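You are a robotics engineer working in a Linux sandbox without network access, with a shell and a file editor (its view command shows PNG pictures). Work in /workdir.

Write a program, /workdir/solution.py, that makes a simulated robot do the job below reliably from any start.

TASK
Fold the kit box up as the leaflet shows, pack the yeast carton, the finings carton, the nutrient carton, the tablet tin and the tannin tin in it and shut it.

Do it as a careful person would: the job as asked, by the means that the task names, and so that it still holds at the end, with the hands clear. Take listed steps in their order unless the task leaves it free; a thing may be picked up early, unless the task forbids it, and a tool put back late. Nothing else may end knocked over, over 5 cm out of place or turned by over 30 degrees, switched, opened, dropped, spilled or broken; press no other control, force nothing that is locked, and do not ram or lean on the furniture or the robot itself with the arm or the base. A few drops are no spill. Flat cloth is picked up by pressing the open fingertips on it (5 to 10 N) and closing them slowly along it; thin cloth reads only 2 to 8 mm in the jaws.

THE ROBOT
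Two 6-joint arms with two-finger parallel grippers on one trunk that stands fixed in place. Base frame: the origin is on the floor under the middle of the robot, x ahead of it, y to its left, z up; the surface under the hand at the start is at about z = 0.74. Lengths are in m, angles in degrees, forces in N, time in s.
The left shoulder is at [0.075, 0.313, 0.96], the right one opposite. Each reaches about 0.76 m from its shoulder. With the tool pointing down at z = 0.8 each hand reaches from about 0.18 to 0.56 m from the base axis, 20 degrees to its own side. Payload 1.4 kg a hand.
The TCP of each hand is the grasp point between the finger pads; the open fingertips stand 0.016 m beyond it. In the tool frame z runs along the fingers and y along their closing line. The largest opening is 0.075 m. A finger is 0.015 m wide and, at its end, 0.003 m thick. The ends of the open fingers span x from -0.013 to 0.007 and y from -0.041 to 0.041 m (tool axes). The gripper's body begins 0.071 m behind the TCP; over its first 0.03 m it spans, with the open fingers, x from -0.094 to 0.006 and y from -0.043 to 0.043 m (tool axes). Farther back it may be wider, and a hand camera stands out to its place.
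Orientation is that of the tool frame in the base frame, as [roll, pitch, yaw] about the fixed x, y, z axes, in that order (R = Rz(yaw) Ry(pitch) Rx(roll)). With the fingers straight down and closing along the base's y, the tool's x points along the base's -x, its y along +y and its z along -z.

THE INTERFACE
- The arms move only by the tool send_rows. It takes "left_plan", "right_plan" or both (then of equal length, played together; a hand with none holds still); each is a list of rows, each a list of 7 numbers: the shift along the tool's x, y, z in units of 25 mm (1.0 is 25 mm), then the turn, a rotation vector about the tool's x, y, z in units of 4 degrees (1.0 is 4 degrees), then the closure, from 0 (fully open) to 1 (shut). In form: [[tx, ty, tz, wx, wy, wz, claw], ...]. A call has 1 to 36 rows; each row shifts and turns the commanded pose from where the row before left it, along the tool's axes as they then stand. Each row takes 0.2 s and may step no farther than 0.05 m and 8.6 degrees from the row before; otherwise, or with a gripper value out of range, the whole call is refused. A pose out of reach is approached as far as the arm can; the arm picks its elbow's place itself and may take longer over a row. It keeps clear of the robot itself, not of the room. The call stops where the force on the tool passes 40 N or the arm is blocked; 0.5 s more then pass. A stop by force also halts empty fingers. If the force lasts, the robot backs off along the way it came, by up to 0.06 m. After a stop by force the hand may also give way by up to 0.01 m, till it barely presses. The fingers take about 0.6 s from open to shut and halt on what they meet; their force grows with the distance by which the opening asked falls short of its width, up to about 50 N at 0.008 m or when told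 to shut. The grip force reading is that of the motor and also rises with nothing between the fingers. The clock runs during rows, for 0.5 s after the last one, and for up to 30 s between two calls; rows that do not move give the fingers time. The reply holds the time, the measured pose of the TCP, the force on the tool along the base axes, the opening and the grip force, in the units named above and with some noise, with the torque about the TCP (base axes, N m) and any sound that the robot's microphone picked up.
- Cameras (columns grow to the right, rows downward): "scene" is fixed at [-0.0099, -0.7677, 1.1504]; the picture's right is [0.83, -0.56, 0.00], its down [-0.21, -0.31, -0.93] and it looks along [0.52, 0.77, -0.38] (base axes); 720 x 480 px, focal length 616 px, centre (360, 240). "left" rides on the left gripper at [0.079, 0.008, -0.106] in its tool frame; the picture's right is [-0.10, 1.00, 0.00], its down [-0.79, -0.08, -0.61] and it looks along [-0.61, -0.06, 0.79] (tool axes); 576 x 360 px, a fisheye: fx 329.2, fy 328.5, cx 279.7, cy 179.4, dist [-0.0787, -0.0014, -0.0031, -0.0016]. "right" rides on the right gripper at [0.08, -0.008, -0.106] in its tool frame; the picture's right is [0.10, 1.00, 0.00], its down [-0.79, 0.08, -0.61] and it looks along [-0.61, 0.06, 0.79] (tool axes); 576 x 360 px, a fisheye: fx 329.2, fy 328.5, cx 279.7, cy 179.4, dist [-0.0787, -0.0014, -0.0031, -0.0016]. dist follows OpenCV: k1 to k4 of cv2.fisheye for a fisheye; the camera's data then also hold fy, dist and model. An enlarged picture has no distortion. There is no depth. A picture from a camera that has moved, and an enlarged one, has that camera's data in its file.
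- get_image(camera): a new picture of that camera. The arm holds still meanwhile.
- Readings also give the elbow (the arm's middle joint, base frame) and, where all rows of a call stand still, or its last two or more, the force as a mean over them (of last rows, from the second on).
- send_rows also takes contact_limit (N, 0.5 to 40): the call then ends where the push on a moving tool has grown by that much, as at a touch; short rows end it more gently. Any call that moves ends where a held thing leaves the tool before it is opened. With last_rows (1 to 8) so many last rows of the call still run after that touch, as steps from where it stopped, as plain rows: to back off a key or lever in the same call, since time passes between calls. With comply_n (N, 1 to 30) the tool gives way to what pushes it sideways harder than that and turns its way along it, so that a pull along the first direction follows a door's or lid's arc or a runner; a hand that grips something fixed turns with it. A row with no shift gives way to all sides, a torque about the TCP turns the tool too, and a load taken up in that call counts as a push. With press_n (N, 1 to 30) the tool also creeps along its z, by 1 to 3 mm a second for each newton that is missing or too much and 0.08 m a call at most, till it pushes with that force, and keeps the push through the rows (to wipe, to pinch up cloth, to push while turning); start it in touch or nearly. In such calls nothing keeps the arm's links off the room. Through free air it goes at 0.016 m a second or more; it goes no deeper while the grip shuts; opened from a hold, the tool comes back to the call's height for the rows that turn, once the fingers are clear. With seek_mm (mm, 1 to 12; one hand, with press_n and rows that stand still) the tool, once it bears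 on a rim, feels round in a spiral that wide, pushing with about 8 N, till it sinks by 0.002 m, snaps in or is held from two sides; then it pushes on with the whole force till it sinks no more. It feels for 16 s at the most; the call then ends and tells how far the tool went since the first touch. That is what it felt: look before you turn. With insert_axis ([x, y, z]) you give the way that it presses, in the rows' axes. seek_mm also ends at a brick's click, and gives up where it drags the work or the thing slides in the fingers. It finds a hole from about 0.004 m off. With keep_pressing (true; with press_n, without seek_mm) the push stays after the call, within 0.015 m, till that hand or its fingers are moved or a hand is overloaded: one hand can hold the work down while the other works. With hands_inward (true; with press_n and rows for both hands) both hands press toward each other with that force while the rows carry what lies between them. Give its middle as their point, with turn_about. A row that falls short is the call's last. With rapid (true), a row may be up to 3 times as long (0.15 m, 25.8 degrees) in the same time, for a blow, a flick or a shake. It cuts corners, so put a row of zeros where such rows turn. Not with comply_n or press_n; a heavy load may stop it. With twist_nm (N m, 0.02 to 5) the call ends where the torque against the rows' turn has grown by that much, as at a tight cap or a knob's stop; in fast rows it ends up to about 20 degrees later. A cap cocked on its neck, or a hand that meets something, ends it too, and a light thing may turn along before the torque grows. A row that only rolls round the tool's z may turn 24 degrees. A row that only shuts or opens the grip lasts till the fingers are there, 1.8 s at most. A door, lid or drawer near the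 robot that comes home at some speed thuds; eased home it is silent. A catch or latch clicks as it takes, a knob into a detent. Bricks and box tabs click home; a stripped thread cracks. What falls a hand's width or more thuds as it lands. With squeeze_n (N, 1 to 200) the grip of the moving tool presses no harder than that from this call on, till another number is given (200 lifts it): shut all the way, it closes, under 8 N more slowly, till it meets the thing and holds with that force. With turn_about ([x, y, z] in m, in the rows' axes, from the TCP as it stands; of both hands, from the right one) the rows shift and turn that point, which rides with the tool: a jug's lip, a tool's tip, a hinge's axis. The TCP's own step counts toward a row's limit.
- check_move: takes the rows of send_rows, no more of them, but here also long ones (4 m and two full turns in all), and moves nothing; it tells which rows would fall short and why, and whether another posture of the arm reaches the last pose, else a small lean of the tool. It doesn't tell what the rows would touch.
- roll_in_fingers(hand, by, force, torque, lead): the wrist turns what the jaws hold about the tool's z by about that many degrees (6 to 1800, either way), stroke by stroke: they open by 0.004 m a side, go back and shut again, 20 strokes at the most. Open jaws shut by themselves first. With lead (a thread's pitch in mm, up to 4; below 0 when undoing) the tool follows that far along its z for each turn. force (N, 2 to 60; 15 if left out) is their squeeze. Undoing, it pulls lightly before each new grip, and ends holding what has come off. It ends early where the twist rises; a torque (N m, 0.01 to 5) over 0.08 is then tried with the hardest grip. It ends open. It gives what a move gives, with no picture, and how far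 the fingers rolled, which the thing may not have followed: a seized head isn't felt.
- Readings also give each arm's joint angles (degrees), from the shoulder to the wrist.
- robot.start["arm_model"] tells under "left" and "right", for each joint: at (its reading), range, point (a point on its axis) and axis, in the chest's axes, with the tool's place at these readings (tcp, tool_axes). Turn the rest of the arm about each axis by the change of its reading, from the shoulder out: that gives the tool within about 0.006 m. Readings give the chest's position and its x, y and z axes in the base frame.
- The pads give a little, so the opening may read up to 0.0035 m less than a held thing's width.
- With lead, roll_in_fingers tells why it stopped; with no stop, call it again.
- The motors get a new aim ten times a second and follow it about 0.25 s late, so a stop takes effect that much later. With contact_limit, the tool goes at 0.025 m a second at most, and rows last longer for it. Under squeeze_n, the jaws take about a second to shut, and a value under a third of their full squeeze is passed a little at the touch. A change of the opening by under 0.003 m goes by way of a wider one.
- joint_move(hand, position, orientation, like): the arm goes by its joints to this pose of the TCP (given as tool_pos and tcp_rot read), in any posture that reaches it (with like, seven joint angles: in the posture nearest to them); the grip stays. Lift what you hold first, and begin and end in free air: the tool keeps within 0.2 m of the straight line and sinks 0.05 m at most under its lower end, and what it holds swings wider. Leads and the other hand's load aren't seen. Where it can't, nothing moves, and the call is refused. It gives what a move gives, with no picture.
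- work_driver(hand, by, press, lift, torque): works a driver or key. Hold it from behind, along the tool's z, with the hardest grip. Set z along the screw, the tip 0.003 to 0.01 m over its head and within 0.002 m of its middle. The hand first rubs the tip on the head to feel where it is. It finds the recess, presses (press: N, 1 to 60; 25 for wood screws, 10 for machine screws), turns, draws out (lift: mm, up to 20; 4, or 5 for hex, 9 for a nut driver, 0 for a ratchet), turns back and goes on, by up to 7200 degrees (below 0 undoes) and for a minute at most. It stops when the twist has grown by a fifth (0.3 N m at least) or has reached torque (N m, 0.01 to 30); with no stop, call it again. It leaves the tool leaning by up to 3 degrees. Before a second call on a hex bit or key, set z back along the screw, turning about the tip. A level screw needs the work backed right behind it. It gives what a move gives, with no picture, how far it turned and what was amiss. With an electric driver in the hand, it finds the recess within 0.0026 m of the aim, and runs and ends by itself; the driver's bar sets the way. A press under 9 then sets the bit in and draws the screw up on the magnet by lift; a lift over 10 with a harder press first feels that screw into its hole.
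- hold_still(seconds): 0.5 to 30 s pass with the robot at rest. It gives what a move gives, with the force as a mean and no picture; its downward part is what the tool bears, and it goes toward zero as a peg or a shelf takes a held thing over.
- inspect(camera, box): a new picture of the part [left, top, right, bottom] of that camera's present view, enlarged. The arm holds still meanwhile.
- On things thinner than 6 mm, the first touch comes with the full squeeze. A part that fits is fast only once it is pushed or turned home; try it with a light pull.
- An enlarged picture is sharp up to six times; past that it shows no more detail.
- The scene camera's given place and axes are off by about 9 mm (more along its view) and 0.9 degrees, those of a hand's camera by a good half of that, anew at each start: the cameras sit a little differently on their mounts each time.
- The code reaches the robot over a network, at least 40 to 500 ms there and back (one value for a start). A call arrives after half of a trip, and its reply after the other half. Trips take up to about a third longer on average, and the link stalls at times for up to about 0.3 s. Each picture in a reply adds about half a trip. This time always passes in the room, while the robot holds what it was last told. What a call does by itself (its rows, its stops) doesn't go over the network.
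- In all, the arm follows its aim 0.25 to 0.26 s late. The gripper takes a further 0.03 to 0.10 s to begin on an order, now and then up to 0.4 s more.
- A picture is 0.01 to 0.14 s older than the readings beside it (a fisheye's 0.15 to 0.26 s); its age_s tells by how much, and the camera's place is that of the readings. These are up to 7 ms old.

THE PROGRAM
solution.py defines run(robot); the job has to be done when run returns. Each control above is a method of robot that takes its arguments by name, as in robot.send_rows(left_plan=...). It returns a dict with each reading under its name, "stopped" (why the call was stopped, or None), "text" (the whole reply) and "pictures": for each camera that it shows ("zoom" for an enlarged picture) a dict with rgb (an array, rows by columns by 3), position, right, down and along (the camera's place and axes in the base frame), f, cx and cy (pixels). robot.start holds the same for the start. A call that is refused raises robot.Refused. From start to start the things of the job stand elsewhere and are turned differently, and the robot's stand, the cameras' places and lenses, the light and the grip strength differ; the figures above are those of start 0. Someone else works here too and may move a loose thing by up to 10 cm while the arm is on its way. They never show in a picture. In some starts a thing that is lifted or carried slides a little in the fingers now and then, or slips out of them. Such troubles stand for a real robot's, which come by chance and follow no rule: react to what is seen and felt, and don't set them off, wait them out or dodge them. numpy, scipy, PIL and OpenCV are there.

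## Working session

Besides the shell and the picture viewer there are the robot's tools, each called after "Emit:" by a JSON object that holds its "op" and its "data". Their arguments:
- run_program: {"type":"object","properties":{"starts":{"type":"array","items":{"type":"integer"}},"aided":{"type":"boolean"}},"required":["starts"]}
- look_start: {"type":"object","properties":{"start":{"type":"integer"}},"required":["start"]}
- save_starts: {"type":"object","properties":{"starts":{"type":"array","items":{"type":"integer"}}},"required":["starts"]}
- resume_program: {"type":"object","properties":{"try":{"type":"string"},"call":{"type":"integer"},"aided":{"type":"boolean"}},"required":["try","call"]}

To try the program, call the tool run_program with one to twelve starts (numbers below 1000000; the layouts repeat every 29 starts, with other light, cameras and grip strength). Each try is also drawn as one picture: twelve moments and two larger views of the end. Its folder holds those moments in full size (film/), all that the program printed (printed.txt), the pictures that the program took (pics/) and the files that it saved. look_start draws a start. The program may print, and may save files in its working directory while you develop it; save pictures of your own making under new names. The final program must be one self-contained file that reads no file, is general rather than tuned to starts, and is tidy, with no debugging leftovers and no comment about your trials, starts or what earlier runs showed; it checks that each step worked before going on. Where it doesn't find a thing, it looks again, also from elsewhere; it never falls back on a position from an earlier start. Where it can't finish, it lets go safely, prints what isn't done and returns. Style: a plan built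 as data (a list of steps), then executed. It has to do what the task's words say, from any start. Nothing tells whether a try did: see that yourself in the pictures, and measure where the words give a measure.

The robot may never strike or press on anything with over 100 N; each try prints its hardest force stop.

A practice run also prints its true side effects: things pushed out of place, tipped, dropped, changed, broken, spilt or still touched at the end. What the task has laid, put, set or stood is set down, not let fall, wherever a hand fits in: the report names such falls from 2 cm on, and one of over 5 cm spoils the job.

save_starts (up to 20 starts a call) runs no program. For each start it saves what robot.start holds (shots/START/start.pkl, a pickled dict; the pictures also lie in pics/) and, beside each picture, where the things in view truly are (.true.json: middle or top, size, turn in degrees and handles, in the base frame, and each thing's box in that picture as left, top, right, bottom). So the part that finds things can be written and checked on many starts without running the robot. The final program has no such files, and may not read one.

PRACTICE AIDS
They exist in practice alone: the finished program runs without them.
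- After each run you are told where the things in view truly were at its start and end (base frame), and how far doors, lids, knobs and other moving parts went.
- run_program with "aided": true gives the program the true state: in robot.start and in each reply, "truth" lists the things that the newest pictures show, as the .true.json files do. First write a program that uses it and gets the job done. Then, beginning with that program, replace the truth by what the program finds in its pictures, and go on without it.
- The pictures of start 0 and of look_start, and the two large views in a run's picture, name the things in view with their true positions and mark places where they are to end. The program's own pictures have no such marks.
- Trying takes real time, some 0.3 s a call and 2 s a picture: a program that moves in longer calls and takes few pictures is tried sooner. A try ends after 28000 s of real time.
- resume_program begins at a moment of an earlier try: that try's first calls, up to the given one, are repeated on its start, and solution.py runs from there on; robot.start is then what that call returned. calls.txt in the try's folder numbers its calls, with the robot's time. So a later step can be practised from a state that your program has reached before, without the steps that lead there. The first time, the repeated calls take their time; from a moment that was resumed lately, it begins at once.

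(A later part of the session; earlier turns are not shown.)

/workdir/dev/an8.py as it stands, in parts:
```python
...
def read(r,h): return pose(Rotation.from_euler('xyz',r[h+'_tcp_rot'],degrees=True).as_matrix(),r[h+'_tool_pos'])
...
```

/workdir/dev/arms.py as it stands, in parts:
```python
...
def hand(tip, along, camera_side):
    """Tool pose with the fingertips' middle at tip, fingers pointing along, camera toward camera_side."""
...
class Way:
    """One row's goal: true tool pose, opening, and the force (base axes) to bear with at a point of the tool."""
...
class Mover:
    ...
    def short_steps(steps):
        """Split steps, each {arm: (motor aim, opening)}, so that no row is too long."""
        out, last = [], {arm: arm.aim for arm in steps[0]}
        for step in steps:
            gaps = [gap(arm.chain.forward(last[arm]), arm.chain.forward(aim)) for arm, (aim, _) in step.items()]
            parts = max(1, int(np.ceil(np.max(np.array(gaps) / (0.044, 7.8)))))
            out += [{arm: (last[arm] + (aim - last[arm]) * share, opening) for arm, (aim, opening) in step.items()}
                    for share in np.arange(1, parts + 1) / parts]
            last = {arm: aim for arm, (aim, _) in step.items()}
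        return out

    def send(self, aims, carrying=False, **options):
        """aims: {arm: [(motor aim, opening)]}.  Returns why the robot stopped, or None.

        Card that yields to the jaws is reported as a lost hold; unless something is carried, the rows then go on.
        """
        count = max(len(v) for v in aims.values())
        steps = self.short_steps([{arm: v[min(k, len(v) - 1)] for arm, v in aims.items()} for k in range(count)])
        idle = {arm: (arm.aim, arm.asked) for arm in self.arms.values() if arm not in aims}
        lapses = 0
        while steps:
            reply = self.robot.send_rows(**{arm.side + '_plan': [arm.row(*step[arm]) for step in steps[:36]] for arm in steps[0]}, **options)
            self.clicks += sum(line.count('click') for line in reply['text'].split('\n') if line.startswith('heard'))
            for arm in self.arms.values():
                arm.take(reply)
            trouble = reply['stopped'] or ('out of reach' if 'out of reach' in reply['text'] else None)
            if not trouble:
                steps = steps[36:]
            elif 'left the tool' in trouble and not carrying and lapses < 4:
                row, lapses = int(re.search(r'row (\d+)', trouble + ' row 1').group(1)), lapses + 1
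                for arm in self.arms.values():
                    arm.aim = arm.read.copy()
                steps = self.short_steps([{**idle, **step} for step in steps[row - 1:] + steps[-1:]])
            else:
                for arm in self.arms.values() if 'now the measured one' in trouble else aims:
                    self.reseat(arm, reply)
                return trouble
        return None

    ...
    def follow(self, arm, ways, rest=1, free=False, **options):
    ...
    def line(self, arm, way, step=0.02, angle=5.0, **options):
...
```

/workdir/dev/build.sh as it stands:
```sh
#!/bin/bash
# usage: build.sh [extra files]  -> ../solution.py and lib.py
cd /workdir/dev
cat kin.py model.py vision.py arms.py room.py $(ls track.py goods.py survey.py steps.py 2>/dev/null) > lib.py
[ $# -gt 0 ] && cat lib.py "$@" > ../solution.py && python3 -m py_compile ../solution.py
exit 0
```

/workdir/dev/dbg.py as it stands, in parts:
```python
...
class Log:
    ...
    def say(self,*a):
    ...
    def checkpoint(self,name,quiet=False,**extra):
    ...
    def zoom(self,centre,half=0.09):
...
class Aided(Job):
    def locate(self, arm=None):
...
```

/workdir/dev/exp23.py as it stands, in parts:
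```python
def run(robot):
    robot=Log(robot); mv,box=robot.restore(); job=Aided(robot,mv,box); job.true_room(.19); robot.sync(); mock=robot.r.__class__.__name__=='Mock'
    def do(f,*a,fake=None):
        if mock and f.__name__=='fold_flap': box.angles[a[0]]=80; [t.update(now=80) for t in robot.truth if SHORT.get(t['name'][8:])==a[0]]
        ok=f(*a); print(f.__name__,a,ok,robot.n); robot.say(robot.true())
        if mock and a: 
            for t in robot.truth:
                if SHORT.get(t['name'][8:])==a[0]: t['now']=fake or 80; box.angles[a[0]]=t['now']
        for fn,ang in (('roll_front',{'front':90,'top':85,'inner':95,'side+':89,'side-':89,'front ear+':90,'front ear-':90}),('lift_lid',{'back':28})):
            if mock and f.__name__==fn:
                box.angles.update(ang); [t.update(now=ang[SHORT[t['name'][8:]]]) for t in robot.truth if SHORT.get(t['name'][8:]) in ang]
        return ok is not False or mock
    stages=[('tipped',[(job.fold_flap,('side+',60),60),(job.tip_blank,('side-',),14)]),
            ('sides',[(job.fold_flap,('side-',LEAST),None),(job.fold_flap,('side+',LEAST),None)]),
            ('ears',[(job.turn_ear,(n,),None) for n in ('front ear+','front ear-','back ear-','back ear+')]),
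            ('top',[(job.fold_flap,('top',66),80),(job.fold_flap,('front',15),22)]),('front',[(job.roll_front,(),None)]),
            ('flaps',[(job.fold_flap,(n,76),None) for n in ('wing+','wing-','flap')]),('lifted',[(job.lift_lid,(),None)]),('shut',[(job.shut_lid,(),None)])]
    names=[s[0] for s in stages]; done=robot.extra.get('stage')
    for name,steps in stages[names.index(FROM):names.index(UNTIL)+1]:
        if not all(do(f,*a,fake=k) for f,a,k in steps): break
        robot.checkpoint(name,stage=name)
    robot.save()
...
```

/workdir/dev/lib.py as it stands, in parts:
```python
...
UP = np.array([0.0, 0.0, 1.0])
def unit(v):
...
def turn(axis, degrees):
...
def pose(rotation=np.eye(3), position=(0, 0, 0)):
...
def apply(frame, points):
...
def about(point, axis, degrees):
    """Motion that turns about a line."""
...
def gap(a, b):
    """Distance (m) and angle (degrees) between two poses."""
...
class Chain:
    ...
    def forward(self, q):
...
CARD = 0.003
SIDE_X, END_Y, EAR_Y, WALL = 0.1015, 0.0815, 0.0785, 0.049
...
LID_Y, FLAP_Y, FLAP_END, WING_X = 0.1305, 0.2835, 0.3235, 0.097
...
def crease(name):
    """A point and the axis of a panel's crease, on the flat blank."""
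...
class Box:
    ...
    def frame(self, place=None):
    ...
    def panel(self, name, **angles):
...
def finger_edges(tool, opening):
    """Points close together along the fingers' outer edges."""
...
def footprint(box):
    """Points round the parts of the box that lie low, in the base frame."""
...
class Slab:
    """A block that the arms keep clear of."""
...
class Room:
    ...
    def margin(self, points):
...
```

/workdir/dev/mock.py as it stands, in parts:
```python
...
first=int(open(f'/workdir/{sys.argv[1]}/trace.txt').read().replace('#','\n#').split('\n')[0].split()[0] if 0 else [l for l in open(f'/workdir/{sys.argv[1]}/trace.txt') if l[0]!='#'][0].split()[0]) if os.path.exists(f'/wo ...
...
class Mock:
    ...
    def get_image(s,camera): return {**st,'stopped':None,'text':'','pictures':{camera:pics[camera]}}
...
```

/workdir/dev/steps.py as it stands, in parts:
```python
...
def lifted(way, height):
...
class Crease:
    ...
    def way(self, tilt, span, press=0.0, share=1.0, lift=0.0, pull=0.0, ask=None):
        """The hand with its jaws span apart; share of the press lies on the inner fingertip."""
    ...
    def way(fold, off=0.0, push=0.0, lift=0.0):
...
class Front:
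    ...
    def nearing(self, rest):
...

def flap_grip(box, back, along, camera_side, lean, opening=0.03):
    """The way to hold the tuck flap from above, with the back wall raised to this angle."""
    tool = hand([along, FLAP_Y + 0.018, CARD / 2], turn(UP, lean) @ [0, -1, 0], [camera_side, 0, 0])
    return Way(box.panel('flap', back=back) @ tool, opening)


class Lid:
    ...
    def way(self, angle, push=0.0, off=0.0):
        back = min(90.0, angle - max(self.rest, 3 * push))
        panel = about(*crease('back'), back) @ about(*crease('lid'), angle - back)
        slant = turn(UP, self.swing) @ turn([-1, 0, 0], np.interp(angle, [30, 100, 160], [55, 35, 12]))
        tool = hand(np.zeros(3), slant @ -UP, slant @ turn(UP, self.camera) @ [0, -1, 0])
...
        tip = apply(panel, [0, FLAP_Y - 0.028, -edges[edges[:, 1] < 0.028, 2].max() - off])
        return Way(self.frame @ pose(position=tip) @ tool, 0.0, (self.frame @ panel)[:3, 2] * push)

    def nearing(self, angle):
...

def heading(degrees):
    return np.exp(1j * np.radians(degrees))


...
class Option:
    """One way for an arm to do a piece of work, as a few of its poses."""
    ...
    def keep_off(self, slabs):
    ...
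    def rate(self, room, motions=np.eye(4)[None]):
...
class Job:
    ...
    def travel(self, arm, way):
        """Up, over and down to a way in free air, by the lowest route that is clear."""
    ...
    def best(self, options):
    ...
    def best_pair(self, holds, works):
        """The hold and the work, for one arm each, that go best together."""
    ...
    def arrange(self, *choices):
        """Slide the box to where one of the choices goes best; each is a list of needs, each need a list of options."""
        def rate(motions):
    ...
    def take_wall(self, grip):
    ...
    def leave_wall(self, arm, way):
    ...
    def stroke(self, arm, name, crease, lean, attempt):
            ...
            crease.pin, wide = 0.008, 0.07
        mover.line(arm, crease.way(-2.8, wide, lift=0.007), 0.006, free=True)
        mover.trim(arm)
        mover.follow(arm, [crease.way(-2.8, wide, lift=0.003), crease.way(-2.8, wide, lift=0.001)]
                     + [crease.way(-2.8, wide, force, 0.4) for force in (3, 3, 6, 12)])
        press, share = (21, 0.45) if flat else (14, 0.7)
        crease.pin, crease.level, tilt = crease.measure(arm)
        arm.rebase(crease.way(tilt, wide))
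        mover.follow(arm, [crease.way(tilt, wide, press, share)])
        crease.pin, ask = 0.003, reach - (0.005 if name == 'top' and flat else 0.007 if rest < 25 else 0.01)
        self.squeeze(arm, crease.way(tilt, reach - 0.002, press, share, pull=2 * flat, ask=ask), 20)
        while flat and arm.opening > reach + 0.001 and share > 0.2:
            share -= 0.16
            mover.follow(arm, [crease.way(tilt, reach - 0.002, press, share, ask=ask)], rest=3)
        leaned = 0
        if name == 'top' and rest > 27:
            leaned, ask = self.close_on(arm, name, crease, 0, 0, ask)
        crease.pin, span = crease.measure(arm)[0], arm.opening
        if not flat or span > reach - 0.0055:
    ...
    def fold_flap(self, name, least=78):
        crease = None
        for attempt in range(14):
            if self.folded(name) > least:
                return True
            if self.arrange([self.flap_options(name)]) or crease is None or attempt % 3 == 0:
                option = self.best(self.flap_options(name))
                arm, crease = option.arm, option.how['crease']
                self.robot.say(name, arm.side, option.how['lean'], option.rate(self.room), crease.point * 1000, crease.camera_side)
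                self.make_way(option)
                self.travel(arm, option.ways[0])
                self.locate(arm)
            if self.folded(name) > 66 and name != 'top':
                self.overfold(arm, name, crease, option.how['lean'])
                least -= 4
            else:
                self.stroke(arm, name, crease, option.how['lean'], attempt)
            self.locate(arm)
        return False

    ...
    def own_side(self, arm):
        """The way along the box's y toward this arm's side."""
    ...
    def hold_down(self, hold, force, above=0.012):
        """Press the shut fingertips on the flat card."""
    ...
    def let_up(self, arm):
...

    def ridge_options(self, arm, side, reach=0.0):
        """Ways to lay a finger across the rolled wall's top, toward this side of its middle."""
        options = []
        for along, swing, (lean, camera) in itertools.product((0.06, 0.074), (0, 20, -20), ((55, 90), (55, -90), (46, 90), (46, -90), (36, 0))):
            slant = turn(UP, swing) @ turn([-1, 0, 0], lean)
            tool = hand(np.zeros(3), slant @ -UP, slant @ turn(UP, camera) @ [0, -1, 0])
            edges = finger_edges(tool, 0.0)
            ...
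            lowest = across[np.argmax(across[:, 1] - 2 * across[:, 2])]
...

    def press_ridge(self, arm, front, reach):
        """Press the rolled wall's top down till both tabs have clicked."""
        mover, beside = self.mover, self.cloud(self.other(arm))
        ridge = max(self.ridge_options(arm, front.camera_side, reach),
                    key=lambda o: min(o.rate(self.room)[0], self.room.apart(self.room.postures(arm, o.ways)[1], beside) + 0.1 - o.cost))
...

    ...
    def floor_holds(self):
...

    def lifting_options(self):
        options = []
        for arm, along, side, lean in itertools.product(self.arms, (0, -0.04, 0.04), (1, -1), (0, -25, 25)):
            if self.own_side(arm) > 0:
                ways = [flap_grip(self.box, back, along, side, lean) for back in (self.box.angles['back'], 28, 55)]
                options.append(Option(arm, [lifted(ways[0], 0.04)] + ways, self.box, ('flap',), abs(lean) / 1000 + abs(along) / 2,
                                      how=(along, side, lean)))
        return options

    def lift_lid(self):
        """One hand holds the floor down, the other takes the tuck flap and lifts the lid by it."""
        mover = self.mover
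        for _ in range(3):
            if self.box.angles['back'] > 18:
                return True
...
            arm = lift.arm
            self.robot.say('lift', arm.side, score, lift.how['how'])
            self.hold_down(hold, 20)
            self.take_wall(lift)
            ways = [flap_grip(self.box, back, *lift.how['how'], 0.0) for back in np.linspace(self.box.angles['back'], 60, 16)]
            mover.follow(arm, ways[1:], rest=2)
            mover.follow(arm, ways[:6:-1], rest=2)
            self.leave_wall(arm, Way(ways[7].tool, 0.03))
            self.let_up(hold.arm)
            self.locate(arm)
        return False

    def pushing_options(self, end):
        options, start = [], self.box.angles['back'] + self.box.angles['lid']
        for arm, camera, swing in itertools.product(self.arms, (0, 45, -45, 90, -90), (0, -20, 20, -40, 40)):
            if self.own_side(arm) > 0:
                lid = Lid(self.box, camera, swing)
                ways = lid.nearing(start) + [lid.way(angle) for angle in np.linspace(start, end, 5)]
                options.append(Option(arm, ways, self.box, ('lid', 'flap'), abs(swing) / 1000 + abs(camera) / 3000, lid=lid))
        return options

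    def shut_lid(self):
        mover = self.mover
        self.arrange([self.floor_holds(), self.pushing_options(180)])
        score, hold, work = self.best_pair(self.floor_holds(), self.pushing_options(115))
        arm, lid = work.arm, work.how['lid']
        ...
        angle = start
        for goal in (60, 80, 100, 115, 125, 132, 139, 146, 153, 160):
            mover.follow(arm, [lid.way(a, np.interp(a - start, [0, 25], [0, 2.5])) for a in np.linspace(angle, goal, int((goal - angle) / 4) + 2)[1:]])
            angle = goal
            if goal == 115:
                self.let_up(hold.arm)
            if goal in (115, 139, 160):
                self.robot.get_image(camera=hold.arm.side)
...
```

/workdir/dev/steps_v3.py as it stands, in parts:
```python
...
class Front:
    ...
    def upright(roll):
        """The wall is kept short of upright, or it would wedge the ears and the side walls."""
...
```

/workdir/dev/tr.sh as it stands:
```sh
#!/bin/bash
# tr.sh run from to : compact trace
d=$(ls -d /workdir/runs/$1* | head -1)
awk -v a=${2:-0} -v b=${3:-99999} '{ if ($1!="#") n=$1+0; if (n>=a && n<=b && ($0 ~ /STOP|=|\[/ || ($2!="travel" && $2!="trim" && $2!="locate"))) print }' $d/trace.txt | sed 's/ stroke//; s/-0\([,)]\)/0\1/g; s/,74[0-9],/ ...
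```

```bash
cd /workdir/dev; ./tr.sh 063 513 638 125 | grep -E '=|STOP|#|overfold' 
```

```text
523 R(-105,220,16) m(2,-2,-5) z(-48,0) F(8,-4,21) o32.3 g0 wing-=3
524 R(-114,223,11) m(-10,3,2) z(-29,0) F(0,0,5) o32.7 g0 box=369,-157,-171,0
525 R(-128,222,50) m(-2,3,1) z(-1,0) F(3,0,0) o56.9 g0 box=367,-157,-172,0
535 R(-106,222,16) m(3,-1,-6) z(-48,1) F(6,-2,20) o32.4 g0 box=365,-156,-172,0
536 R(-115,224,11) m(-7,2,2) z(-28,0) F(0,0,7) o32.9 g0 box=367,-157,-172,0
537 R(-126,224,49) m(1,3,0) z(-1,0) F(3,0,0) o57.1 g0 box=365,-156,-173,0
547 R(-105,222,16) m(4,0,-5) z(-48,0) F(3,-2,16) o32.3 g0 box=363,-156,-173,0
# wing- right 49 [0.15] [-97. 222.   0.] [0. 1. 0.]
561 R(-106,222,16) m(4,-1,-7) z(-48,1) F(5,-1,16) o32.5 g0 box=359,-155,-174,0 wing-=6
562 R(-115,225,11) m(-6,2,1) z(-27,0) F(2,0,8) o33.4 g0 box=361,-155,-174,0
573 R(-108,222,17) m(2,-1,-3) z(-49,2) F(8,-3,23) o36.8 g16 box=356,-157,-173,0 wing-=58
574 R(-117,222,13) m(-10,2,3) z(-27,1) F(3,-2,9) o33.8 g6 box=363,-159,-173,0 wing-=35
575 R(-128,222,46) m(-4,2,-4) z(-1,0) F(3,0,0) o61.3 g0 wing-=27
582 squeeze R(-115,221,1) m(-2,-1,1) z(2,0) F(-2,0,12) o33.8 g16 wing-=30
583 R(-103,221,18) m(-5,1,2) z(-51,2) F(6,-1,18) o28.3 g17 box=366,-163,-171,0 wing-=88
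584 squeeze R(-100,221,27) m(-19,4,16) z(-55,2) F(5,-2,16) o19.3 g0 box=385,-163,-171,0 wing-=104 STOP row 6 (right hand): th
585 squeeze L(19,-87,79) m(0,-1,0) z(0,1) F(1,-1,0) o30.7 g0 R(-95,219,18) m(-12,4,7) z(-53,1) F(-2,0,8) o15.6 g2 box=387,-16
586 squeeze R(-92,220,14) m(-11,3,7) z(-51,0) F(-3,2,5) o3.8 g3 box=387,-160,-173,0 wing-=137 STOP row 9 (right hand): the ar
587 R(-96,218,1) m(-7,1,0) z(5,0) F(1,1,8) o3.8 g2 box=389,-160,-173,0 wing-=86
588 R(-100,212,39) m(6,-4,-10) z(3,-1) F(-2,0,-1) o27.7 g0 box=386,-159,-174,0 wing-=78
# {box: (386, -159, 742, -174.0, 0), side+: 88.7, front ear+: 89.6, back ear+: 68.5, front: 89.5, top: 80.5, inner: 98.5, win
# flap right 49 [0.14] [ 30.  283.5   0. ] [1. 0. 0.]
599 squeeze R(28,302,2) m(-2,2,0) z(-2,-3) F(0,5,18) o43.8 g16 box=386,-161,-174,0
602 R(29,296,17) m(-2,-2,-6) z(-1,48) F(-1,2,10) o32.2 g0 box=386,-157,-174,0 flap=5
604 R(30,316,54) m(-1,4,2) z(0,0) F(2,-1,0) o56.7 g0 box=386,-150,-174,0
611 squeeze R(29,302,2) m(-1,3,-1) z(-1,-3) F(0,5,18) o43.2 g16 box=386,-153,-174,0
614 R(28,297,20) m(-2,-1,-2) z(0,48) F(0,1,12) o34.4 g12 box=385,-150,-174,0 flap=58
615 R(28,303,14) m(-1,2,2) z(0,25) F(-1,1,5) o33.4 g6 flap=35
616 R(31,312,51) m(1,0,0) z(0,0) F(2,-2,1) o58.4 g0 box=385,-147,-174,0 flap=28
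621 squeeze R(31,301,3) m(2,3,1) z(-1,-3) F(0,3,11) o32.9 g12 box=385,-149,-174,0 flap=31
622 R(32,292,18) m(2,-3,0) z(0,48) F(0,-3,14) o27.0 g12 flap=88
623 squeeze R(37,284,14) m(4,2,1) z(2,51) F(1,0,10) o14.8 g1 box=384,-154,-173,0 flap=119 STOP row 5 (right hand): the held t
625 squeeze R(36,278,6) m(3,1,-2) z(1,49) F(1,3,8) o3.4 g2 flap=137
626 R(35,283,3) m(2,3,0) z(0,-6) F(2,0,7) o3.3 g3 flap=85
627 R(29,289,51) m(-4,1,-1) z(-2,-1) F(-1,1,0) o27.2 g0 flap=76
# flap right 49 [0.14] [ 30.  283.5   0. ] [1. 0. 0.]
631 overfold R(27,295,67) m(-3,5,4) z(-1,0) F(-1,1,0) o75.1 g0
632 overfold R(28,286,24) m(-2,-1,0) z(-1,22) F(0,0,1) o75.1 g0
633 overfold R(30,286,18) m(0,-1,0) z(0,22) F(1,0,15) o74.5 g0
634 overfold R(29,262,19) m(-2,2,2) z(-1,50) F(1,2,16) o38.4 g0 flap=114
635 squeeze R(29,257,11) m(-2,1,-2) z(-1,49) F(1,2,21) o17.7 g0 flap=144
636 squeeze R(29,269,3) m(-2,2,0) z(-1,1) F(2,0,16) o33.8 g0 flap=88
637 overfold R(29,288,59) m(-2,-2,-4) z(0,-1) F(0,0,-1) o75.0 g0 flap=81
# {box: (385, -153, 742, -173.0, 0), side+: 88.7, front ear+: 89.6, back ear+: 68.5, front: 89.5, top: 80.6, inner: 98.5, win
# arrange [0.08] [0.08] [0. 0. 0.] 0.00
# lift right 0.09 (0, 1, 0)
```

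```bash
cd /workdir/dev; python3 - <<'E'
s=open('arms.py').read()
old=s[s.index("        out, last = [], {arm: arm.aim for arm in steps[0]}"):s.index("    def send(self")]
new='''        out, last, waiting = [], {arm: arm.aim for arm in steps[0]}, steps[::-1]
        while waiting:
            step = waiting.pop()
            gaps = [gap(arm.chain.forward(last[arm]), arm.chain.forward(aim)) for arm, (aim, _) in step.items()]
            parts = int(np.ceil(np.max(np.array(gaps) / (0.044, 7.8))))
            if parts > 1:
                waiting += [{arm: (last[arm] + (aim - last[arm]) * share, opening) for arm, (aim, opening) in step.items()}
                            for share in np.arange(parts, 0, -1) / parts]
            else:
                out.append(step)
                last = {arm: aim for arm, (aim, _) in step.items()}
        return out

'''
s=s.replace(old,new); open('arms.py','w').write(s)
s=open('steps.py').read()
s=s.replace('''def flap_grip(box, back, along, camera_side, lean, opening=0.03):
    """The way to hold the tuck flap from above, with the back wall raised to this angle."""''','''def flap_grip(box, lid, along, camera_side, lean, opening=0.03):
    """The way to hold the tuck flap from above, with the lid raised to this angle."""''').replace("box.panel('flap', back=back)","box.panel('flap', lid=lid)")
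s=s.replace("[flap_grip(self.box, back, along, side, lean) for back in (self.box.angles['back'], 28, 55)]","[flap_grip(self.box, lid, along, side, lean) for lid in (self.box.angles['lid'], 30, 62)]")
s=s.replace("            if self.box.angles['back'] > 18:\n","            if self.box.angles['back'] + self.box.angles['lid'] > 20:\n")
s=s.replace('''            ways = [flap_grip(self.box, back, *lift.how['how'], 0.0) for back in np.linspace(self.box.angles['back'], 60, 16)]
            mover.follow(arm, ways[1:], rest=2)
            mover.follow(arm, ways[:6:-1], rest=2)
            self.leave_wall(arm, Way(ways[7].tool, 0.03))''','''            ways = [flap_grip(self.box, lid, *lift.how['how'], 0.0) for lid in np.linspace(self.box.angles['lid'], 62, 16)]
            mover.follow(arm, ways[1:], rest=2)
            mover.follow(arm, ways[:6:-1], rest=2)
            self.leave_wall(arm, Way(ways[7].tool, 0.03))''')
s=s.replace("        back = min(90.0, angle - max(self.rest, 3 * push))\n","        back = min(90.0, angle - self.rest - (10 + 0.4 * self.rest) * push / 2.5)\n")
s=s.replace("for goal in (60, 80, 100, 115, 125, 132, 139, 146, 153, 160):","for goal in (60, 80, 100, 122, 128, 134, 140, 146, 153, 160):").replace("if goal == 115:","if goal == 122:").replace("(115, 139, 160)","(122, 140, 160)").replace("self.pushing_options(115))","self.pushing_options(180))")
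s=s.replace("ways = lid.nearing(start) + [lid.way(angle) for angle in np.linspace(start, end, 5)]","ways = lid.nearing(start) + [lid.way(angle, 2.5) for angle in np.linspace(start + 25, end, 5)]")
s=s.replace('''        for arm, camera, swing in itertools.product(self.arms, (0, 45''','''        for arm, camera, swing in itertools.product(self.arms, (0, 45''')
s=s.replace('''        score, hold, work = self.best_pair(self.floor_holds(), self.pushing_options(180))
''','''        hold, work, score = self.best(self.floor_holds()), self.best(self.pushing_options(180)), 0
''')
s=s.replace("        mover.follow(arm, [crease.way(tilt, wide, press, share)])\n","        mover.follow(arm, [crease.way(tilt, wide, press, share)])\n        press -= np.clip(arm.force[2] - press - 1, 0, 6)\n")
open('steps.py','w').write(s)
E
sed -i "s/^FROM,UNTIL,LEAST=.*/FROM,UNTIL,LEAST='lifted','shut',76/; s/('lift_lid',{'back':28})/('lift_lid',{'lid':26})/" exp23.py; ./ck.sh runs/063_start12 flaps; ./build.sh dbg.py state.py exp23.py; cp ../runs/056_start12/log.pkl /tmp/; ls ../runs/063_start12 | head -30
```

```text
resume at call 638
calls.txt
ck_413.pkl
ck_418.pkl
ck_462.pkl
ck_466.pkl
ck_477.pkl
ck_489.pkl
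ck_501.pkl
ck_504.pkl
ck_512.pkl
ck_514.pkl
ck_526.pkl
ck_538.pkl
ck_550.pkl
ck_552.pkl
ck_564.pkl
ck_576.pkl
ck_589.pkl
ck_593.pkl
ck_605.pkl
ck_617.pkl
ck_628.pkl
ck_630.pkl
ck_638.pkl
ck_652.pkl
ck_flaps.pkl
ck_front.pkl
film
film.png
pics
```

Emit:
{"op": "resume_program", "data": {"try": "063_start12", "call": 638, "aided": true}}

```text
start 12: the program ran to its end; ended at 1486 s after 53 calls; force stops 2, the hardest at 40 N; side effects: none; picture: runs/064_start12/film.png
truly, at the start (base frame, m): kit box middle [0.392, -0.08, 0.741], turned 173.0 degrees; yeast carton middle [0.502, 0.306, 0.754], turned -12.0 degrees; kit box inside top [0.392, -0.082, 0.743], turned 173.0 degrees; finings carton middle [0.528, 0.227, 0.755], turned -12.0 degrees; nutrient carton middle [0.472, 0.165, 0.755], turned -12.0 degrees; tablet tin middle [0.594, 0.287, 0.755], turned -12.0 degrees; tannin tin middle [0.564, 0.146, 0.755], turned -12.0 degrees; kit box right side middle [0.267, -0.064, 0.741], turned to 0.0 degrees (shut 90.0, open 0.0); kit box right front ear middle [0.281, 0.042, 0.741], turned to -0.0 degrees (shut 90.0, open 0.0); kit box right back ear middle [0.254, -0.169, 0.741], turned to 0.0 degrees (shut 90.0, open 0.0); kit box front wall middle [0.406, 0.025, 0.741], turned to -0.0 degrees (shut 90.0, open 0.0); kit box wall top middle [0.409, 0.053, 0.741], turned to -0.0 degrees (shut 90.0, open 0.0); kit box inner wall middle [0.413, 0.08, 0.741], turned to -0.0 degrees (shut 90.0, open 0.0); kit box back wall middle [0.379, -0.186, 0.741], turned to -0.0 degrees (shut 90.0, open 0.0); kit box right lid wing middle [0.251, -0.274, 0.741], turned to 0.0 degrees (shut 90.0, open 0.0); kit box left side middle [0.518, -0.096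, 0.741], turned to 0.0 degrees (shut 90.0, open 0.0)
truly, at the end (base frame, m): kit box middle [0.385, -0.154, 0.741], turned -173.0 degrees; yeast carton middle [0.502, 0.306, 0.754], turned -12.0 degrees; kit box inside top [0.385, -0.155, 0.743], turned -173.0 degrees; finings carton middle [0.528, 0.227, 0.755], turned -12.0 degrees; nutrient carton middle [0.472, 0.165, 0.755], turned -12.0 degrees; tannin tin middle [0.564, 0.146, 0.755], turned -12.0 degrees; kit box wall top middle [0.376, -0.076, 0.791], turned to 80.7 degrees (shut 90.0, open 0.0); kit box inner wall middle [0.376, -0.08, 0.768], turned to 98.4 degrees (shut 90.0, open 0.0); kit box front wall middle [0.375, -0.073, 0.766], turned to 89.5 degrees (shut 90.0, open 0.0); kit box left side middle [0.486, -0.142, 0.766], turned to 88.7 degrees (shut 90.0, open 0.0); kit box left front ear middle [0.448, -0.067, 0.767], turned to 89.6 degrees (shut 90.0, open 0.0); kit box right front ear middle [0.303, -0.085, 0.767], turned to 89.6 degrees (shut 90.0, open 0.0); kit box left back ear middle [0.47, -0.23, 0.767], turned to 73.4 degrees (shut 90.0, open 0.0); kit box right side middle [0.283, -0.166, 0.766], turned to 88.7 degrees (shut 90.0, open 0.0); kit box back wall middle [0.397, -0.259, 0.741], turned to 0.0 degrees (shut 90.0, open 0.0); kit box right back ear middle [0.319, -0.25, 0.767], turned to 68.8 degrees (shut 90.0, open 0.0)
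truly, parts that move: kit box right side turns from 90 (shut) to 0 (open) degrees: 0 at the start, 0 to 91.6 on the way, 88.7 at the end; kit box right front ear turns from 90 (shut) to 0 (open) degrees: -0 at the start, -0 to 110.9 on the way, 89.6 at the end; kit box right back ear turns from 90 (shut) to 0 (open) degrees: 0 at the start, 0 to 68.8 on the way, 68.8 at the end; kit box front wall turns from 90 (shut) to 0 (open) degrees: -0 at the start, -0 to 92.8 on the way, 89.5 at the end; kit box wall top turns from 90 (shut) to 0 (open) degrees: -0 at the start, -0 to 97.7 on the way, 80.7 at the end; kit box inner wall turns from 90 (shut) to 0 (open) degrees: -0 at the start, -0 to 107.7 on the way, 98.4 at the end; kit box back wall turns from 90 (shut) to 0 (open) degrees: -0 at the start, -0.1 to 10.1 on the way, 0 at the end; kit box right lid wing turns from 90 (shut) to 0 (open) degrees: 0 at the start, 0 to 140 on the way, 78.3 at the end
lift_lid () True 664
CHECKPOINT lifted call 664
refused it found no way there; nothing moved
shut_lid () None 690
CHECKPOINT shut call 690
```

```bash
cd /workdir/dev; ./tr.sh 064 639 700 150; grep -c . ../runs/064_start12/trace.txt
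```

```text
639 travel L(-4,34,56) m(-4,-1,4) z(0,31) F(1,1,1) o0.1 g26 box=385,-153,-173,0 side+=89 fe+=90 be+=68 front=90 top=81 inner=98 wing+=78 side-=89 flap
641 hold_down L(-2,33,2) m(-2,-1,-2) z(1,31) F(-1,-1,17) o0.1 g26
643 take_wall R(-5,283,19) m(-5,-3,0) z(-1,-10) F(0,0,1) o30.0 g0
646 squeeze R(1,286,16) m(1,0,-2) z(0,-9) F(1,-1,1) o2.6 g16
647 lift_lid R(0,193,153) m(0,5,5) z(0,54) F(3,3,0) o2.6 g17 back=10 flap=83 lid=51
648 lift_lid R(0,259,92) m(0,1,0) z(-1,20) F(2,-1,0) o2.6 g16 back=2 flap=81 lid=27
649 leave_wal R(-3,259,93) m(-3,1,1) z(-1,20) F(2,-1,0) o29.9 g0 lid=19 back=0
650 leave_wal R(1,240,140) m(1,-1,1) z(-1,20) F(1,0,0) o29.9 g0
651 let_up L(-5,16,77) m(-3,2,8) z(0,32) F(-2,2,0) o0.1 g26
# arrange [0.08] [0.08] [0. 0. 0.] 0.00
# lift right 0.09 (0, 1, 0)
655 hold_down L(0,34,2) m(0,-1,-3) z(0,30) F(-2,-2,19) o0.1 g26
657 take_wall R(1,272,69) m(1,0,1) z(0,9) F(0,0,1) o29.9 g0
658 squeeze R(1,272,67) m(1,0,-2) z(0,10) F(-1,1,1) o2.4 g24
659 lift_lid R(1,193,152) m(1,5,4) z(0,54) F(2,3,0) o2.4 g24 back=8 flap=84 lid=52
660 lift_lid R(1,242,114) m(1,2,1) z(0,31) F(-1,0,0) o2.4 g25 back=4 lid=34
661 leave_wal R(0,240,113) m(0,-1,-1) z(0,30) F(-1,0,0) o30.1 g0 flap=82 lid=21 back=0
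662 leave_wal R(0,218,155) m(0,2,-2) z(0,30) F(-1,1,-1) o30.1 g0
663 let_up L(-2,18,74) m(-2,4,5) z(-1,31) F(-3,2,-1) o0.1 g26
# {box: (385, -154, 742, -173.0, 0), side+: 88.7, front ear+: 89.8, back ear+: 68.6, front: 89.5, top: 80.6, inner: 98.4, wing+: 78.3, side-: 88.7, fl
# arrange [0.08] [0.08] [0. 0. 0.] 0.00
# shut 0 45 -40
667 hold_down L(2,35,2) m(2,0,-3) z(0,29) F(2,-4,17) o0.1 g25
668 hold_down L(1,35,2) m(1,0,-3) z(0,29) F(1,-2,17) o0.1 g26
672 shut_lid R(-3,311,32) m(-3,3,16) z(-32,-39) F(4,-4,7) o0.1 g45
673 shut_lid R(-7,273,25) m(-7,14,9) z(-34,-37) F(2,4,6) o0.1 g45
674 shut_lid R(4,184,116) m(4,-13,-7) z(-26,-37) F(-1,3,0) o0.1 g45 back=10 lid=56
675 shut_lid R(7,136,150) m(7,-12,-6) z(-23,-33) F(-1,3,0) o0.1 g46 lid=80
676 shut_lid R(7,78,164) m(7,-12,-5) z(-19,-29) F(-2,3,2) o0.1 g45 back=6 lid=91
677 shut_lid R(12,17,151) m(12,-10,-8) z(-14,-22) F(0,1,0) o0.1 g45 back=0
678 let_up L(-2,20,76) m(-4,3,7) z(0,30) F(-2,4,-1) o0.1 g26
679 shut_lid get_image
680 zoom inspect
681 shut_lid R(13,1,145) m(13,-9,-7) z(-13,-20) F(2,1,0) o0.1 g45
682 shut_lid R(11,-9,136) m(11,-8,-8) z(-12,-18) F(2,1,0) o0.1 g46
683 shut_lid R(11,-17,127) m(11,-6,-7) z(-11,-16) F(3,0,0) o0.1 g45
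684 shut_lid get_image
685 zoom inspect
686 shut_lid R(11,-26,116) m(11,-7,-8) z(-9,-14) F(4,1,1) o0.1 g45
687 shut_lid R(13,-33,104) m(13,-5,-7) z(-7,-12) F(4,2,1) o0.1 g45
688 shut_lid R(11,-36,100) m(11,-1,4) z(-7,-11) F(4,2,2) o0.1 g45
689 shut_lid get_image
690 zoom inspect
# {box: (385, -154, 741, -173.0, 0), side+: 88.7, front ear+: 89.6, back ear+: 68.8, front: 89.5, top: 80.7, inner: 98.4, wing+: 78.3, side-: 88.7, fl
60
```

View /workdir/runs/064_start12/film.png

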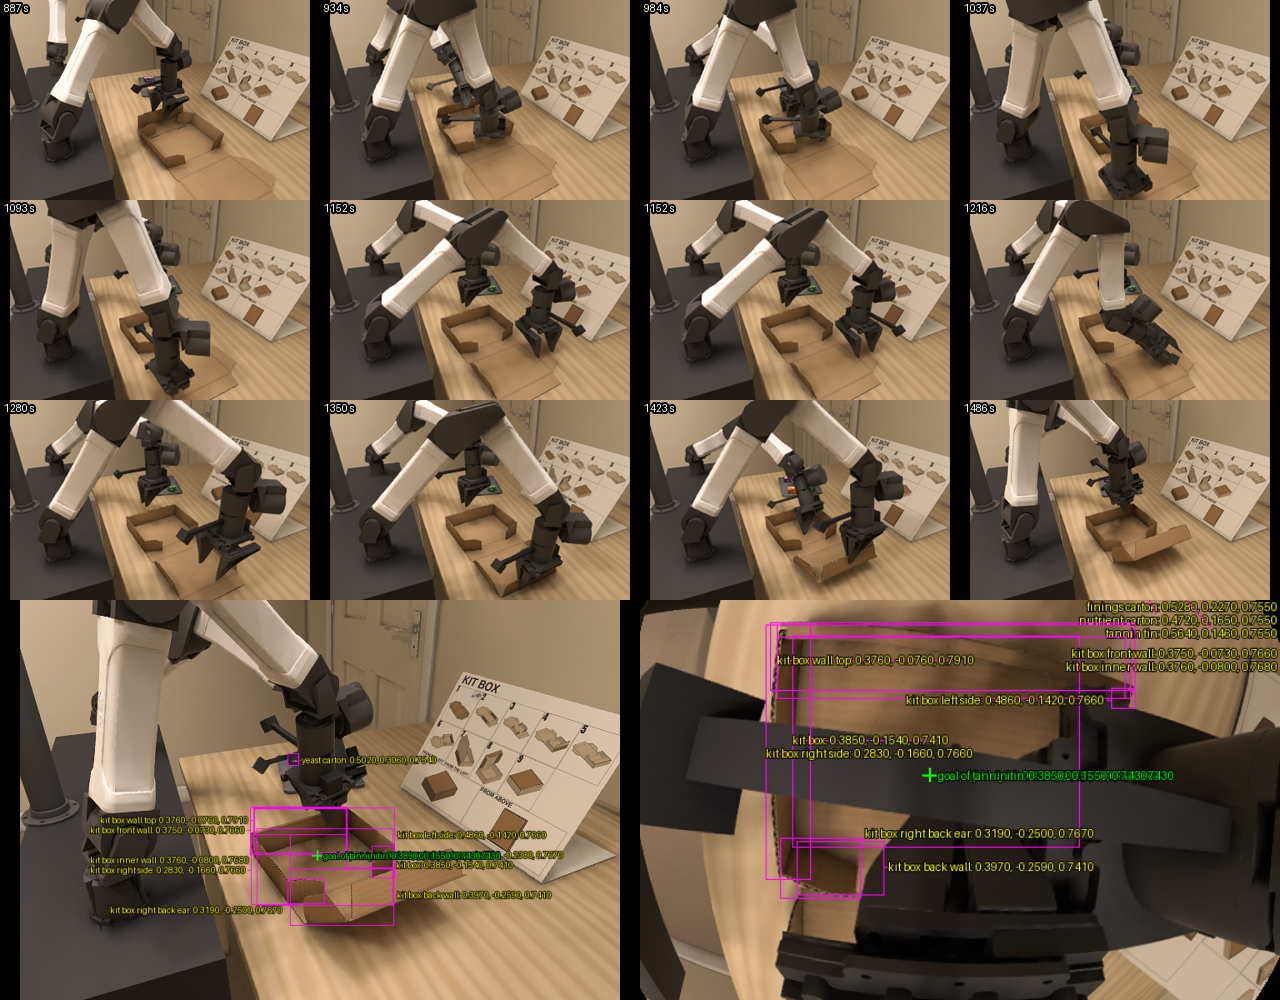

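```bash
cd /workdir/dev; python3 - <<'E'
s=open('steps.py').read()
i=s.index("def flap_grip("); j=s.index("def heading(degrees):")
s=s[:i]+'''def lifting_ways(box, along, camera_side, lean, shares):
    """Hold the tuck flap from above and draw the lid up, pulling along it so that the back wall rises too."""
    tool = hand([along, FLAP_Y + 0.018, CARD / 2], turn(UP, lean) @ [0, -1, 0], [camera_side, 0, 0])
    ways = []
    for share in shares:
        angles = {name: box.angles[name] + (end - box.angles[name]) * part
                  for name, end, part in (('back', 42, max(0, share - 0.2) / 0.8), ('lid', 30, min(1, share / 0.5)), ('flap', 70, share ** 2))}
        pull = box.panel('lid', **angles)[:3, :3] @ [0, 6, 1.2] * min(1, share / 0.4)
        ways.append(Way(box.panel('flap', **angles) @ tool, 0.0, pull))
    return ways


class Lid:
    """The lid, pushed from behind by the shut fingers.

    camera is the hand's turn about its fingers, swing its turn about the vertical.
    """
    FAR, NEAR = 0.125, 0.018      # where the fingertips bear, from the lid's crease

    def __init__(self, box, camera, swing):
        self.frame, self.camera, self.swing = box.frame(), camera, swing

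    def way(self, back, lid, radius, push=0.0, off=0.0):
        wall = about(*crease('back'), back)
        panel = wall @ about(*crease('lid'), lid)
        slant = turn(UP, self.swing) @ turn([-1, 0, 0], np.interp(back + lid, [30, 80, 125, 165], [55, 52, 40, 18]))
        tool = hand(np.zeros(3), slant @ -UP, slant @ turn(UP, self.camera) @ [0, -1, 0])
        edges = finger_edges(tool, 0.0) @ panel[:3, :3]
        tip = apply(panel, [0, LID_Y + radius, -edges[edges[:, 1] < FLAP_Y - LID_Y - radius, 2].max() - off])
        force = unit(panel[:3, 2] + wall[:3, 2] * np.interp(radius, [0.03, 0.06], [0.8, 0])) * push
        return Way(self.frame @ pose(position=tip) @ tool, 0.0, self.frame[:3, :3] @ force)

    def path(self, *marks):
        """Ways through marks (back, lid, radius, push), the first left out."""
        ways = []
        for a, b in zip(np.array(marks), np.array(marks[1:])):
            count = int(max(abs(b[:2].sum() - a[:2].sum()) / 4, abs(b[2] - a[2]) / 0.012)) + 1
            ways += [self.way(*mark) for mark in np.linspace(a, b, count + 1)[1:]]
        return ways

    def nearing(self, back, lid, radius):
        way = self.way(back, lid, radius, off=0.01)
        behind = Way(pose(position=self.frame[:3, 1] * 0.05) @ way.tool, way.opening)
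        return [lifted(behind, 0.05), behind, way]

    def raising(self, back, lid):
        return [(back, lid, self.FAR, 0), (max(back, 28), 47, self.FAR, 1.5), (max(back, 28), 50, self.NEAR, 5), (50, 42, self.NEAR, 7.5), (92, 30, self.NEAR, 8)]

    def shutting(self, back, lid):
        return [(back, lid, self.NEAR, 0), (92, lid + 5, self.NEAR, 8), (92, 65, self.NEAR + 0.005, 9)]


'''+s[j:]
i=s.index("    def lifting_options(self):")
s=s[:i]+'''    def lifting_options(self):
        options = []
        for arm, along, side, lean in itertools.product(self.arms, (0, -0.04, 0.04), (1, -1), (0, -25, 25)):
            if self.own_side(arm) > 0:
                first, *rest = lifting_ways(self.box, along, side, lean, (0, 0.5, 1))
                first.opening = 0.03
                options.append(Option(arm, [lifted(first, 0.04), first] + rest, self.box, ('flap',), abs(lean) / 1000 + abs(along) / 2,
                                      how=(along, side, lean)))
        return options

    def lift_lid(self):
        """One hand holds the floor down, the other takes the tuck flap and lifts the lid by it."""
        mover = self.mover
        for _ in range(3):
            if self.box.angles['back'] + self.box.angles['lid'] > 18:
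                return True
            self.arrange([self.floor_holds(), self.lifting_options()])
            score, hold, lift = self.best_pair(self.floor_holds(), self.lifting_options())
            arm = lift.arm
            self.robot.say('lift', arm.side, score, lift.how['how'])
            self.hold_down(hold, 20)
            self.take_wall(lift)
            ways = lifting_ways(self.box, *lift.how['how'], np.linspace(0, 1, 20))
            mover.follow(arm, ways[1:], rest=2)
            mover.follow(arm, [Way(way.tool, 0.0, way.force * k / 10) for k, way in enumerate(ways[9:-1])][::-1], rest=2)
            self.leave_wall(arm, Way(ways[9].tool, 0.03))
            self.locate(arm)
        return False

    def pushing_options(self, marks):
        options, start = [], (self.box.angles['back'], self.box.angles['lid'])
        for arm, camera, swing in itertools.product(self.arms, (60, -60, 90, -90, 120, -120), (0, -20, 20, -40, 40)):
            if self.own_side(arm) > 0:
                lid = Lid(self.box, camera, swing)
                ways = lid.nearing(*marks(lid, *start)[0][:3]) + [lid.way(*mark) for mark in marks(lid, *start)]
                option = Option(arm, ways, self.box, ('back', 'lid', 'flap', 'wing+', 'wing-', 'back ear+', 'back ear-', 'side+', 'side-'),
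                                abs(swing) / 1000 + abs(abs(camera) - 90) / 1000, lid=lid)
                option.keep_off([Slab(self.box.frame(), [-1, -1, -1], [1, 1, 0])])
                options.append(option)
        return options

    def raise_back(self):
        """One hand holds the floor down, the other gets under the lid and pushes the back wall upright."""
        mover = self.mover
        for _ in range(3):
            if self.box.angles['back'] > 38:
                return True
            if self.room.margin(footprint(self.box)).min() < 0 or self.best(self.pushing_options(Lid.raising)).rate(self.room)[0] < 0.02:
                self.let_up(self.left if self.own_side(self.left) < 0 else self.right)
                self.arrange([self.floor_holds(), self.pushing_options(Lid.raising)])
            hold, work = self.best(self.floor_holds()), self.best(self.pushing_options(Lid.raising))
            arm, lid = work.arm, work.how['lid']
            self.robot.say('raise', work.rate(self.room), lid.camera, lid.swing)
            self.hold_down(hold, 20)
            self.travel(arm, work.ways[0])
            self.locate(arm)
            lid.frame, marks = self.box.frame(), lid.raising(self.box.angles['back'], self.box.angles['lid'])
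            for way in lid.nearing(*marks[0][:3])[1:]:
                mover.line(arm, way, 0.012, free=True)
            for pair in zip(marks, marks[1:]):
                mover.follow(arm, lid.path(*pair))
            mover.follow(arm, lid.path(marks[-1], (45, 25, lid.NEAR + 0.01, 0)))
            for way in lid.nearing(45, 25, lid.NEAR + 0.01)[::-1]:
                mover.line(arm, way, free=True)
            self.let_up(hold.arm)
            self.locate(arm)
        return False

    def shut_lid(self):
        mover = self.mover
        holder = self.left if self.own_side(self.left) < 0 else self.right
        self.arrange([self.ridge_options(holder, (0.0, -0.03, 0.03), -1), self.pushing_options(Lid.shutting)])
        hold, work = self.best(self.ridge_options(holder, (0.0, -0.03, 0.03), -1)), self.best(self.pushing_options(Lid.shutting))
        arm, lid = work.arm, work.how['lid']
        self.robot.say('shut', hold.rate(self.room), work.rate(self.room), lid.camera, lid.swing)
        self.hold_down(hold, 16)
        self.travel(arm, work.ways[0])
        self.locate(arm)
        lid.frame, marks = self.box.frame(), lid.shutting(self.box.angles['back'], self.box.angles['lid'])
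        for way in lid.nearing(*marks[0][:3])[1:]:
            mover.line(arm, way, 0.012, free=True)
        mover.follow(arm, lid.path(*marks[:2]))
        for mark in np.linspace(marks[1], marks[2], 7):
            mover.follow(arm, [lid.way(*mark)], rest=2)
            self.robot.checkpoint(str(self.robot.n), quiet=True, lid=(lid.camera, lid.swing, lid.frame))
        self.robot.get_image(camera=hold.arm.side)
        self.robot.zoom(self.box.frame()[:3, 3] + 0.06 * UP, 0.11)
'''
i=s.index("    def ridge_options("); j=s.index("    def press_ridge(")
s=s[:i]+'''    def ridge_options(self, arm, alongs, behind, reach=0.0):
        """Ways to lay a finger across the rolled wall's top, from behind it (1) or from before it (-1)."""
        options = []
        for along, swing, (lean, camera) in itertools.product(alongs, (0, 20, -20), ((55, 90), (55, -90), (46, 90), (46, -90), (36, 0))):
            slant = turn(UP, swing + 90 - 90 * behind) @ turn([-1, 0, 0], lean)
            tool = hand(np.zeros(3), slant @ -UP, slant @ turn(UP, camera) @ [0, -1, 0])
            edges = finger_edges(tool, 0.0)
            onward = behind * edges[:, 1]
            lowest = edges[np.argmax(onward - 2 * edges[:, 2] - (onward > onward[edges[:, 2].argmin()] + 0.013 + reach))]
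            way = Way(self.box.frame() @ pose(position=[along, 0.005 - END_Y + 0.001 * behind, 0.0545] - lowest) @ tool, 0.0)
            options.append(Option(arm, [lifted(way, 0.015), way], self.box, ('front', 'top', 'inner', 'front ear+', 'front ear-'),
                                  abs(swing) / 1000 + (lean == 46) * 0.03))
        return options

'''+s[j:]
s=s.replace("self.ridge_options(arm, front.camera_side, reach)","self.ridge_options(arm, front.camera_side * np.array([0.06, 0.074]), 1, reach)")
s=s.replace('''            self.leave_wall(arm, Way(ways[9].tool, 0.03))
            self.locate(arm)''','''            self.leave_wall(arm, Way(ways[9].tool, 0.03))
            self.let_up(hold.arm)
            self.locate(arm)''')
s=s.replace('''            if self.room.margin(footprint(self.box)).min() < 0 or self.best(self.pushing_options(Lid.raising)).rate(self.room)[0] < 0.02:
                self.let_up(self.left if self.own_side(self.left) < 0 else self.right)
                self.arrange(''','''            self.arrange(''')
open('steps.py','w').write(s)
s=open('exp23.py').read()
s=s.replace("('lifted',[(job.lift_lid,(),None)]),","('lifted',[(job.lift_lid,(),None)]),('raised',[(job.raise_back,(),None)]),").replace("('lift_lid',{'lid':26}))","('lift_lid',{'lid':12,'back':16}),('raise_back',{'lid':25,'back':48}))")
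open('exp23.py','w').write(s)
E
./build.sh dbg.py state.py exp23.py; time python3 mock.py runs/064_start12 639 | tail -7;  grep '^#' /tmp/mock/trace.txt | grep -v 'goal\|box' | cut -c1-150 | head -20
```

```text
lift_lid () False 684
CHECKPOINT lifted call 684
raise_back () False 747
CHECKPOINT raised call 747
shut_lid () None 766
CHECKPOINT shut call 766
mock calls 116
# arrange [0.08] [0.08] [0. 0. 0.] 0.00
# lift right 0.09 (0, 1, 0)
# arrange [0.08] [0.08] [0. 0. 0.] 0.00
# lift right 0.09 (0, 1, 0)
# arrange [0.08] [0.08] [0. 0. 0.] 0.00
# lift right 0.09 (0, 1, 0)
# arrange [0.08] [0.08] [0. 0. 0.] 0.00
# raise [0.11] 90 -40
# arrange [0.08] [0.08] [0. 0. 0.] 0.00
# raise [0.11] 90 -40
# arrange [0.08] [0.08] [0. 0. 0.] 0.00
# raise [0.11] 90 -40
# shut [0.15] [0.13] 90 -20
real	0m31.575s
user	0m29.169s
sys	0m1.993s
```

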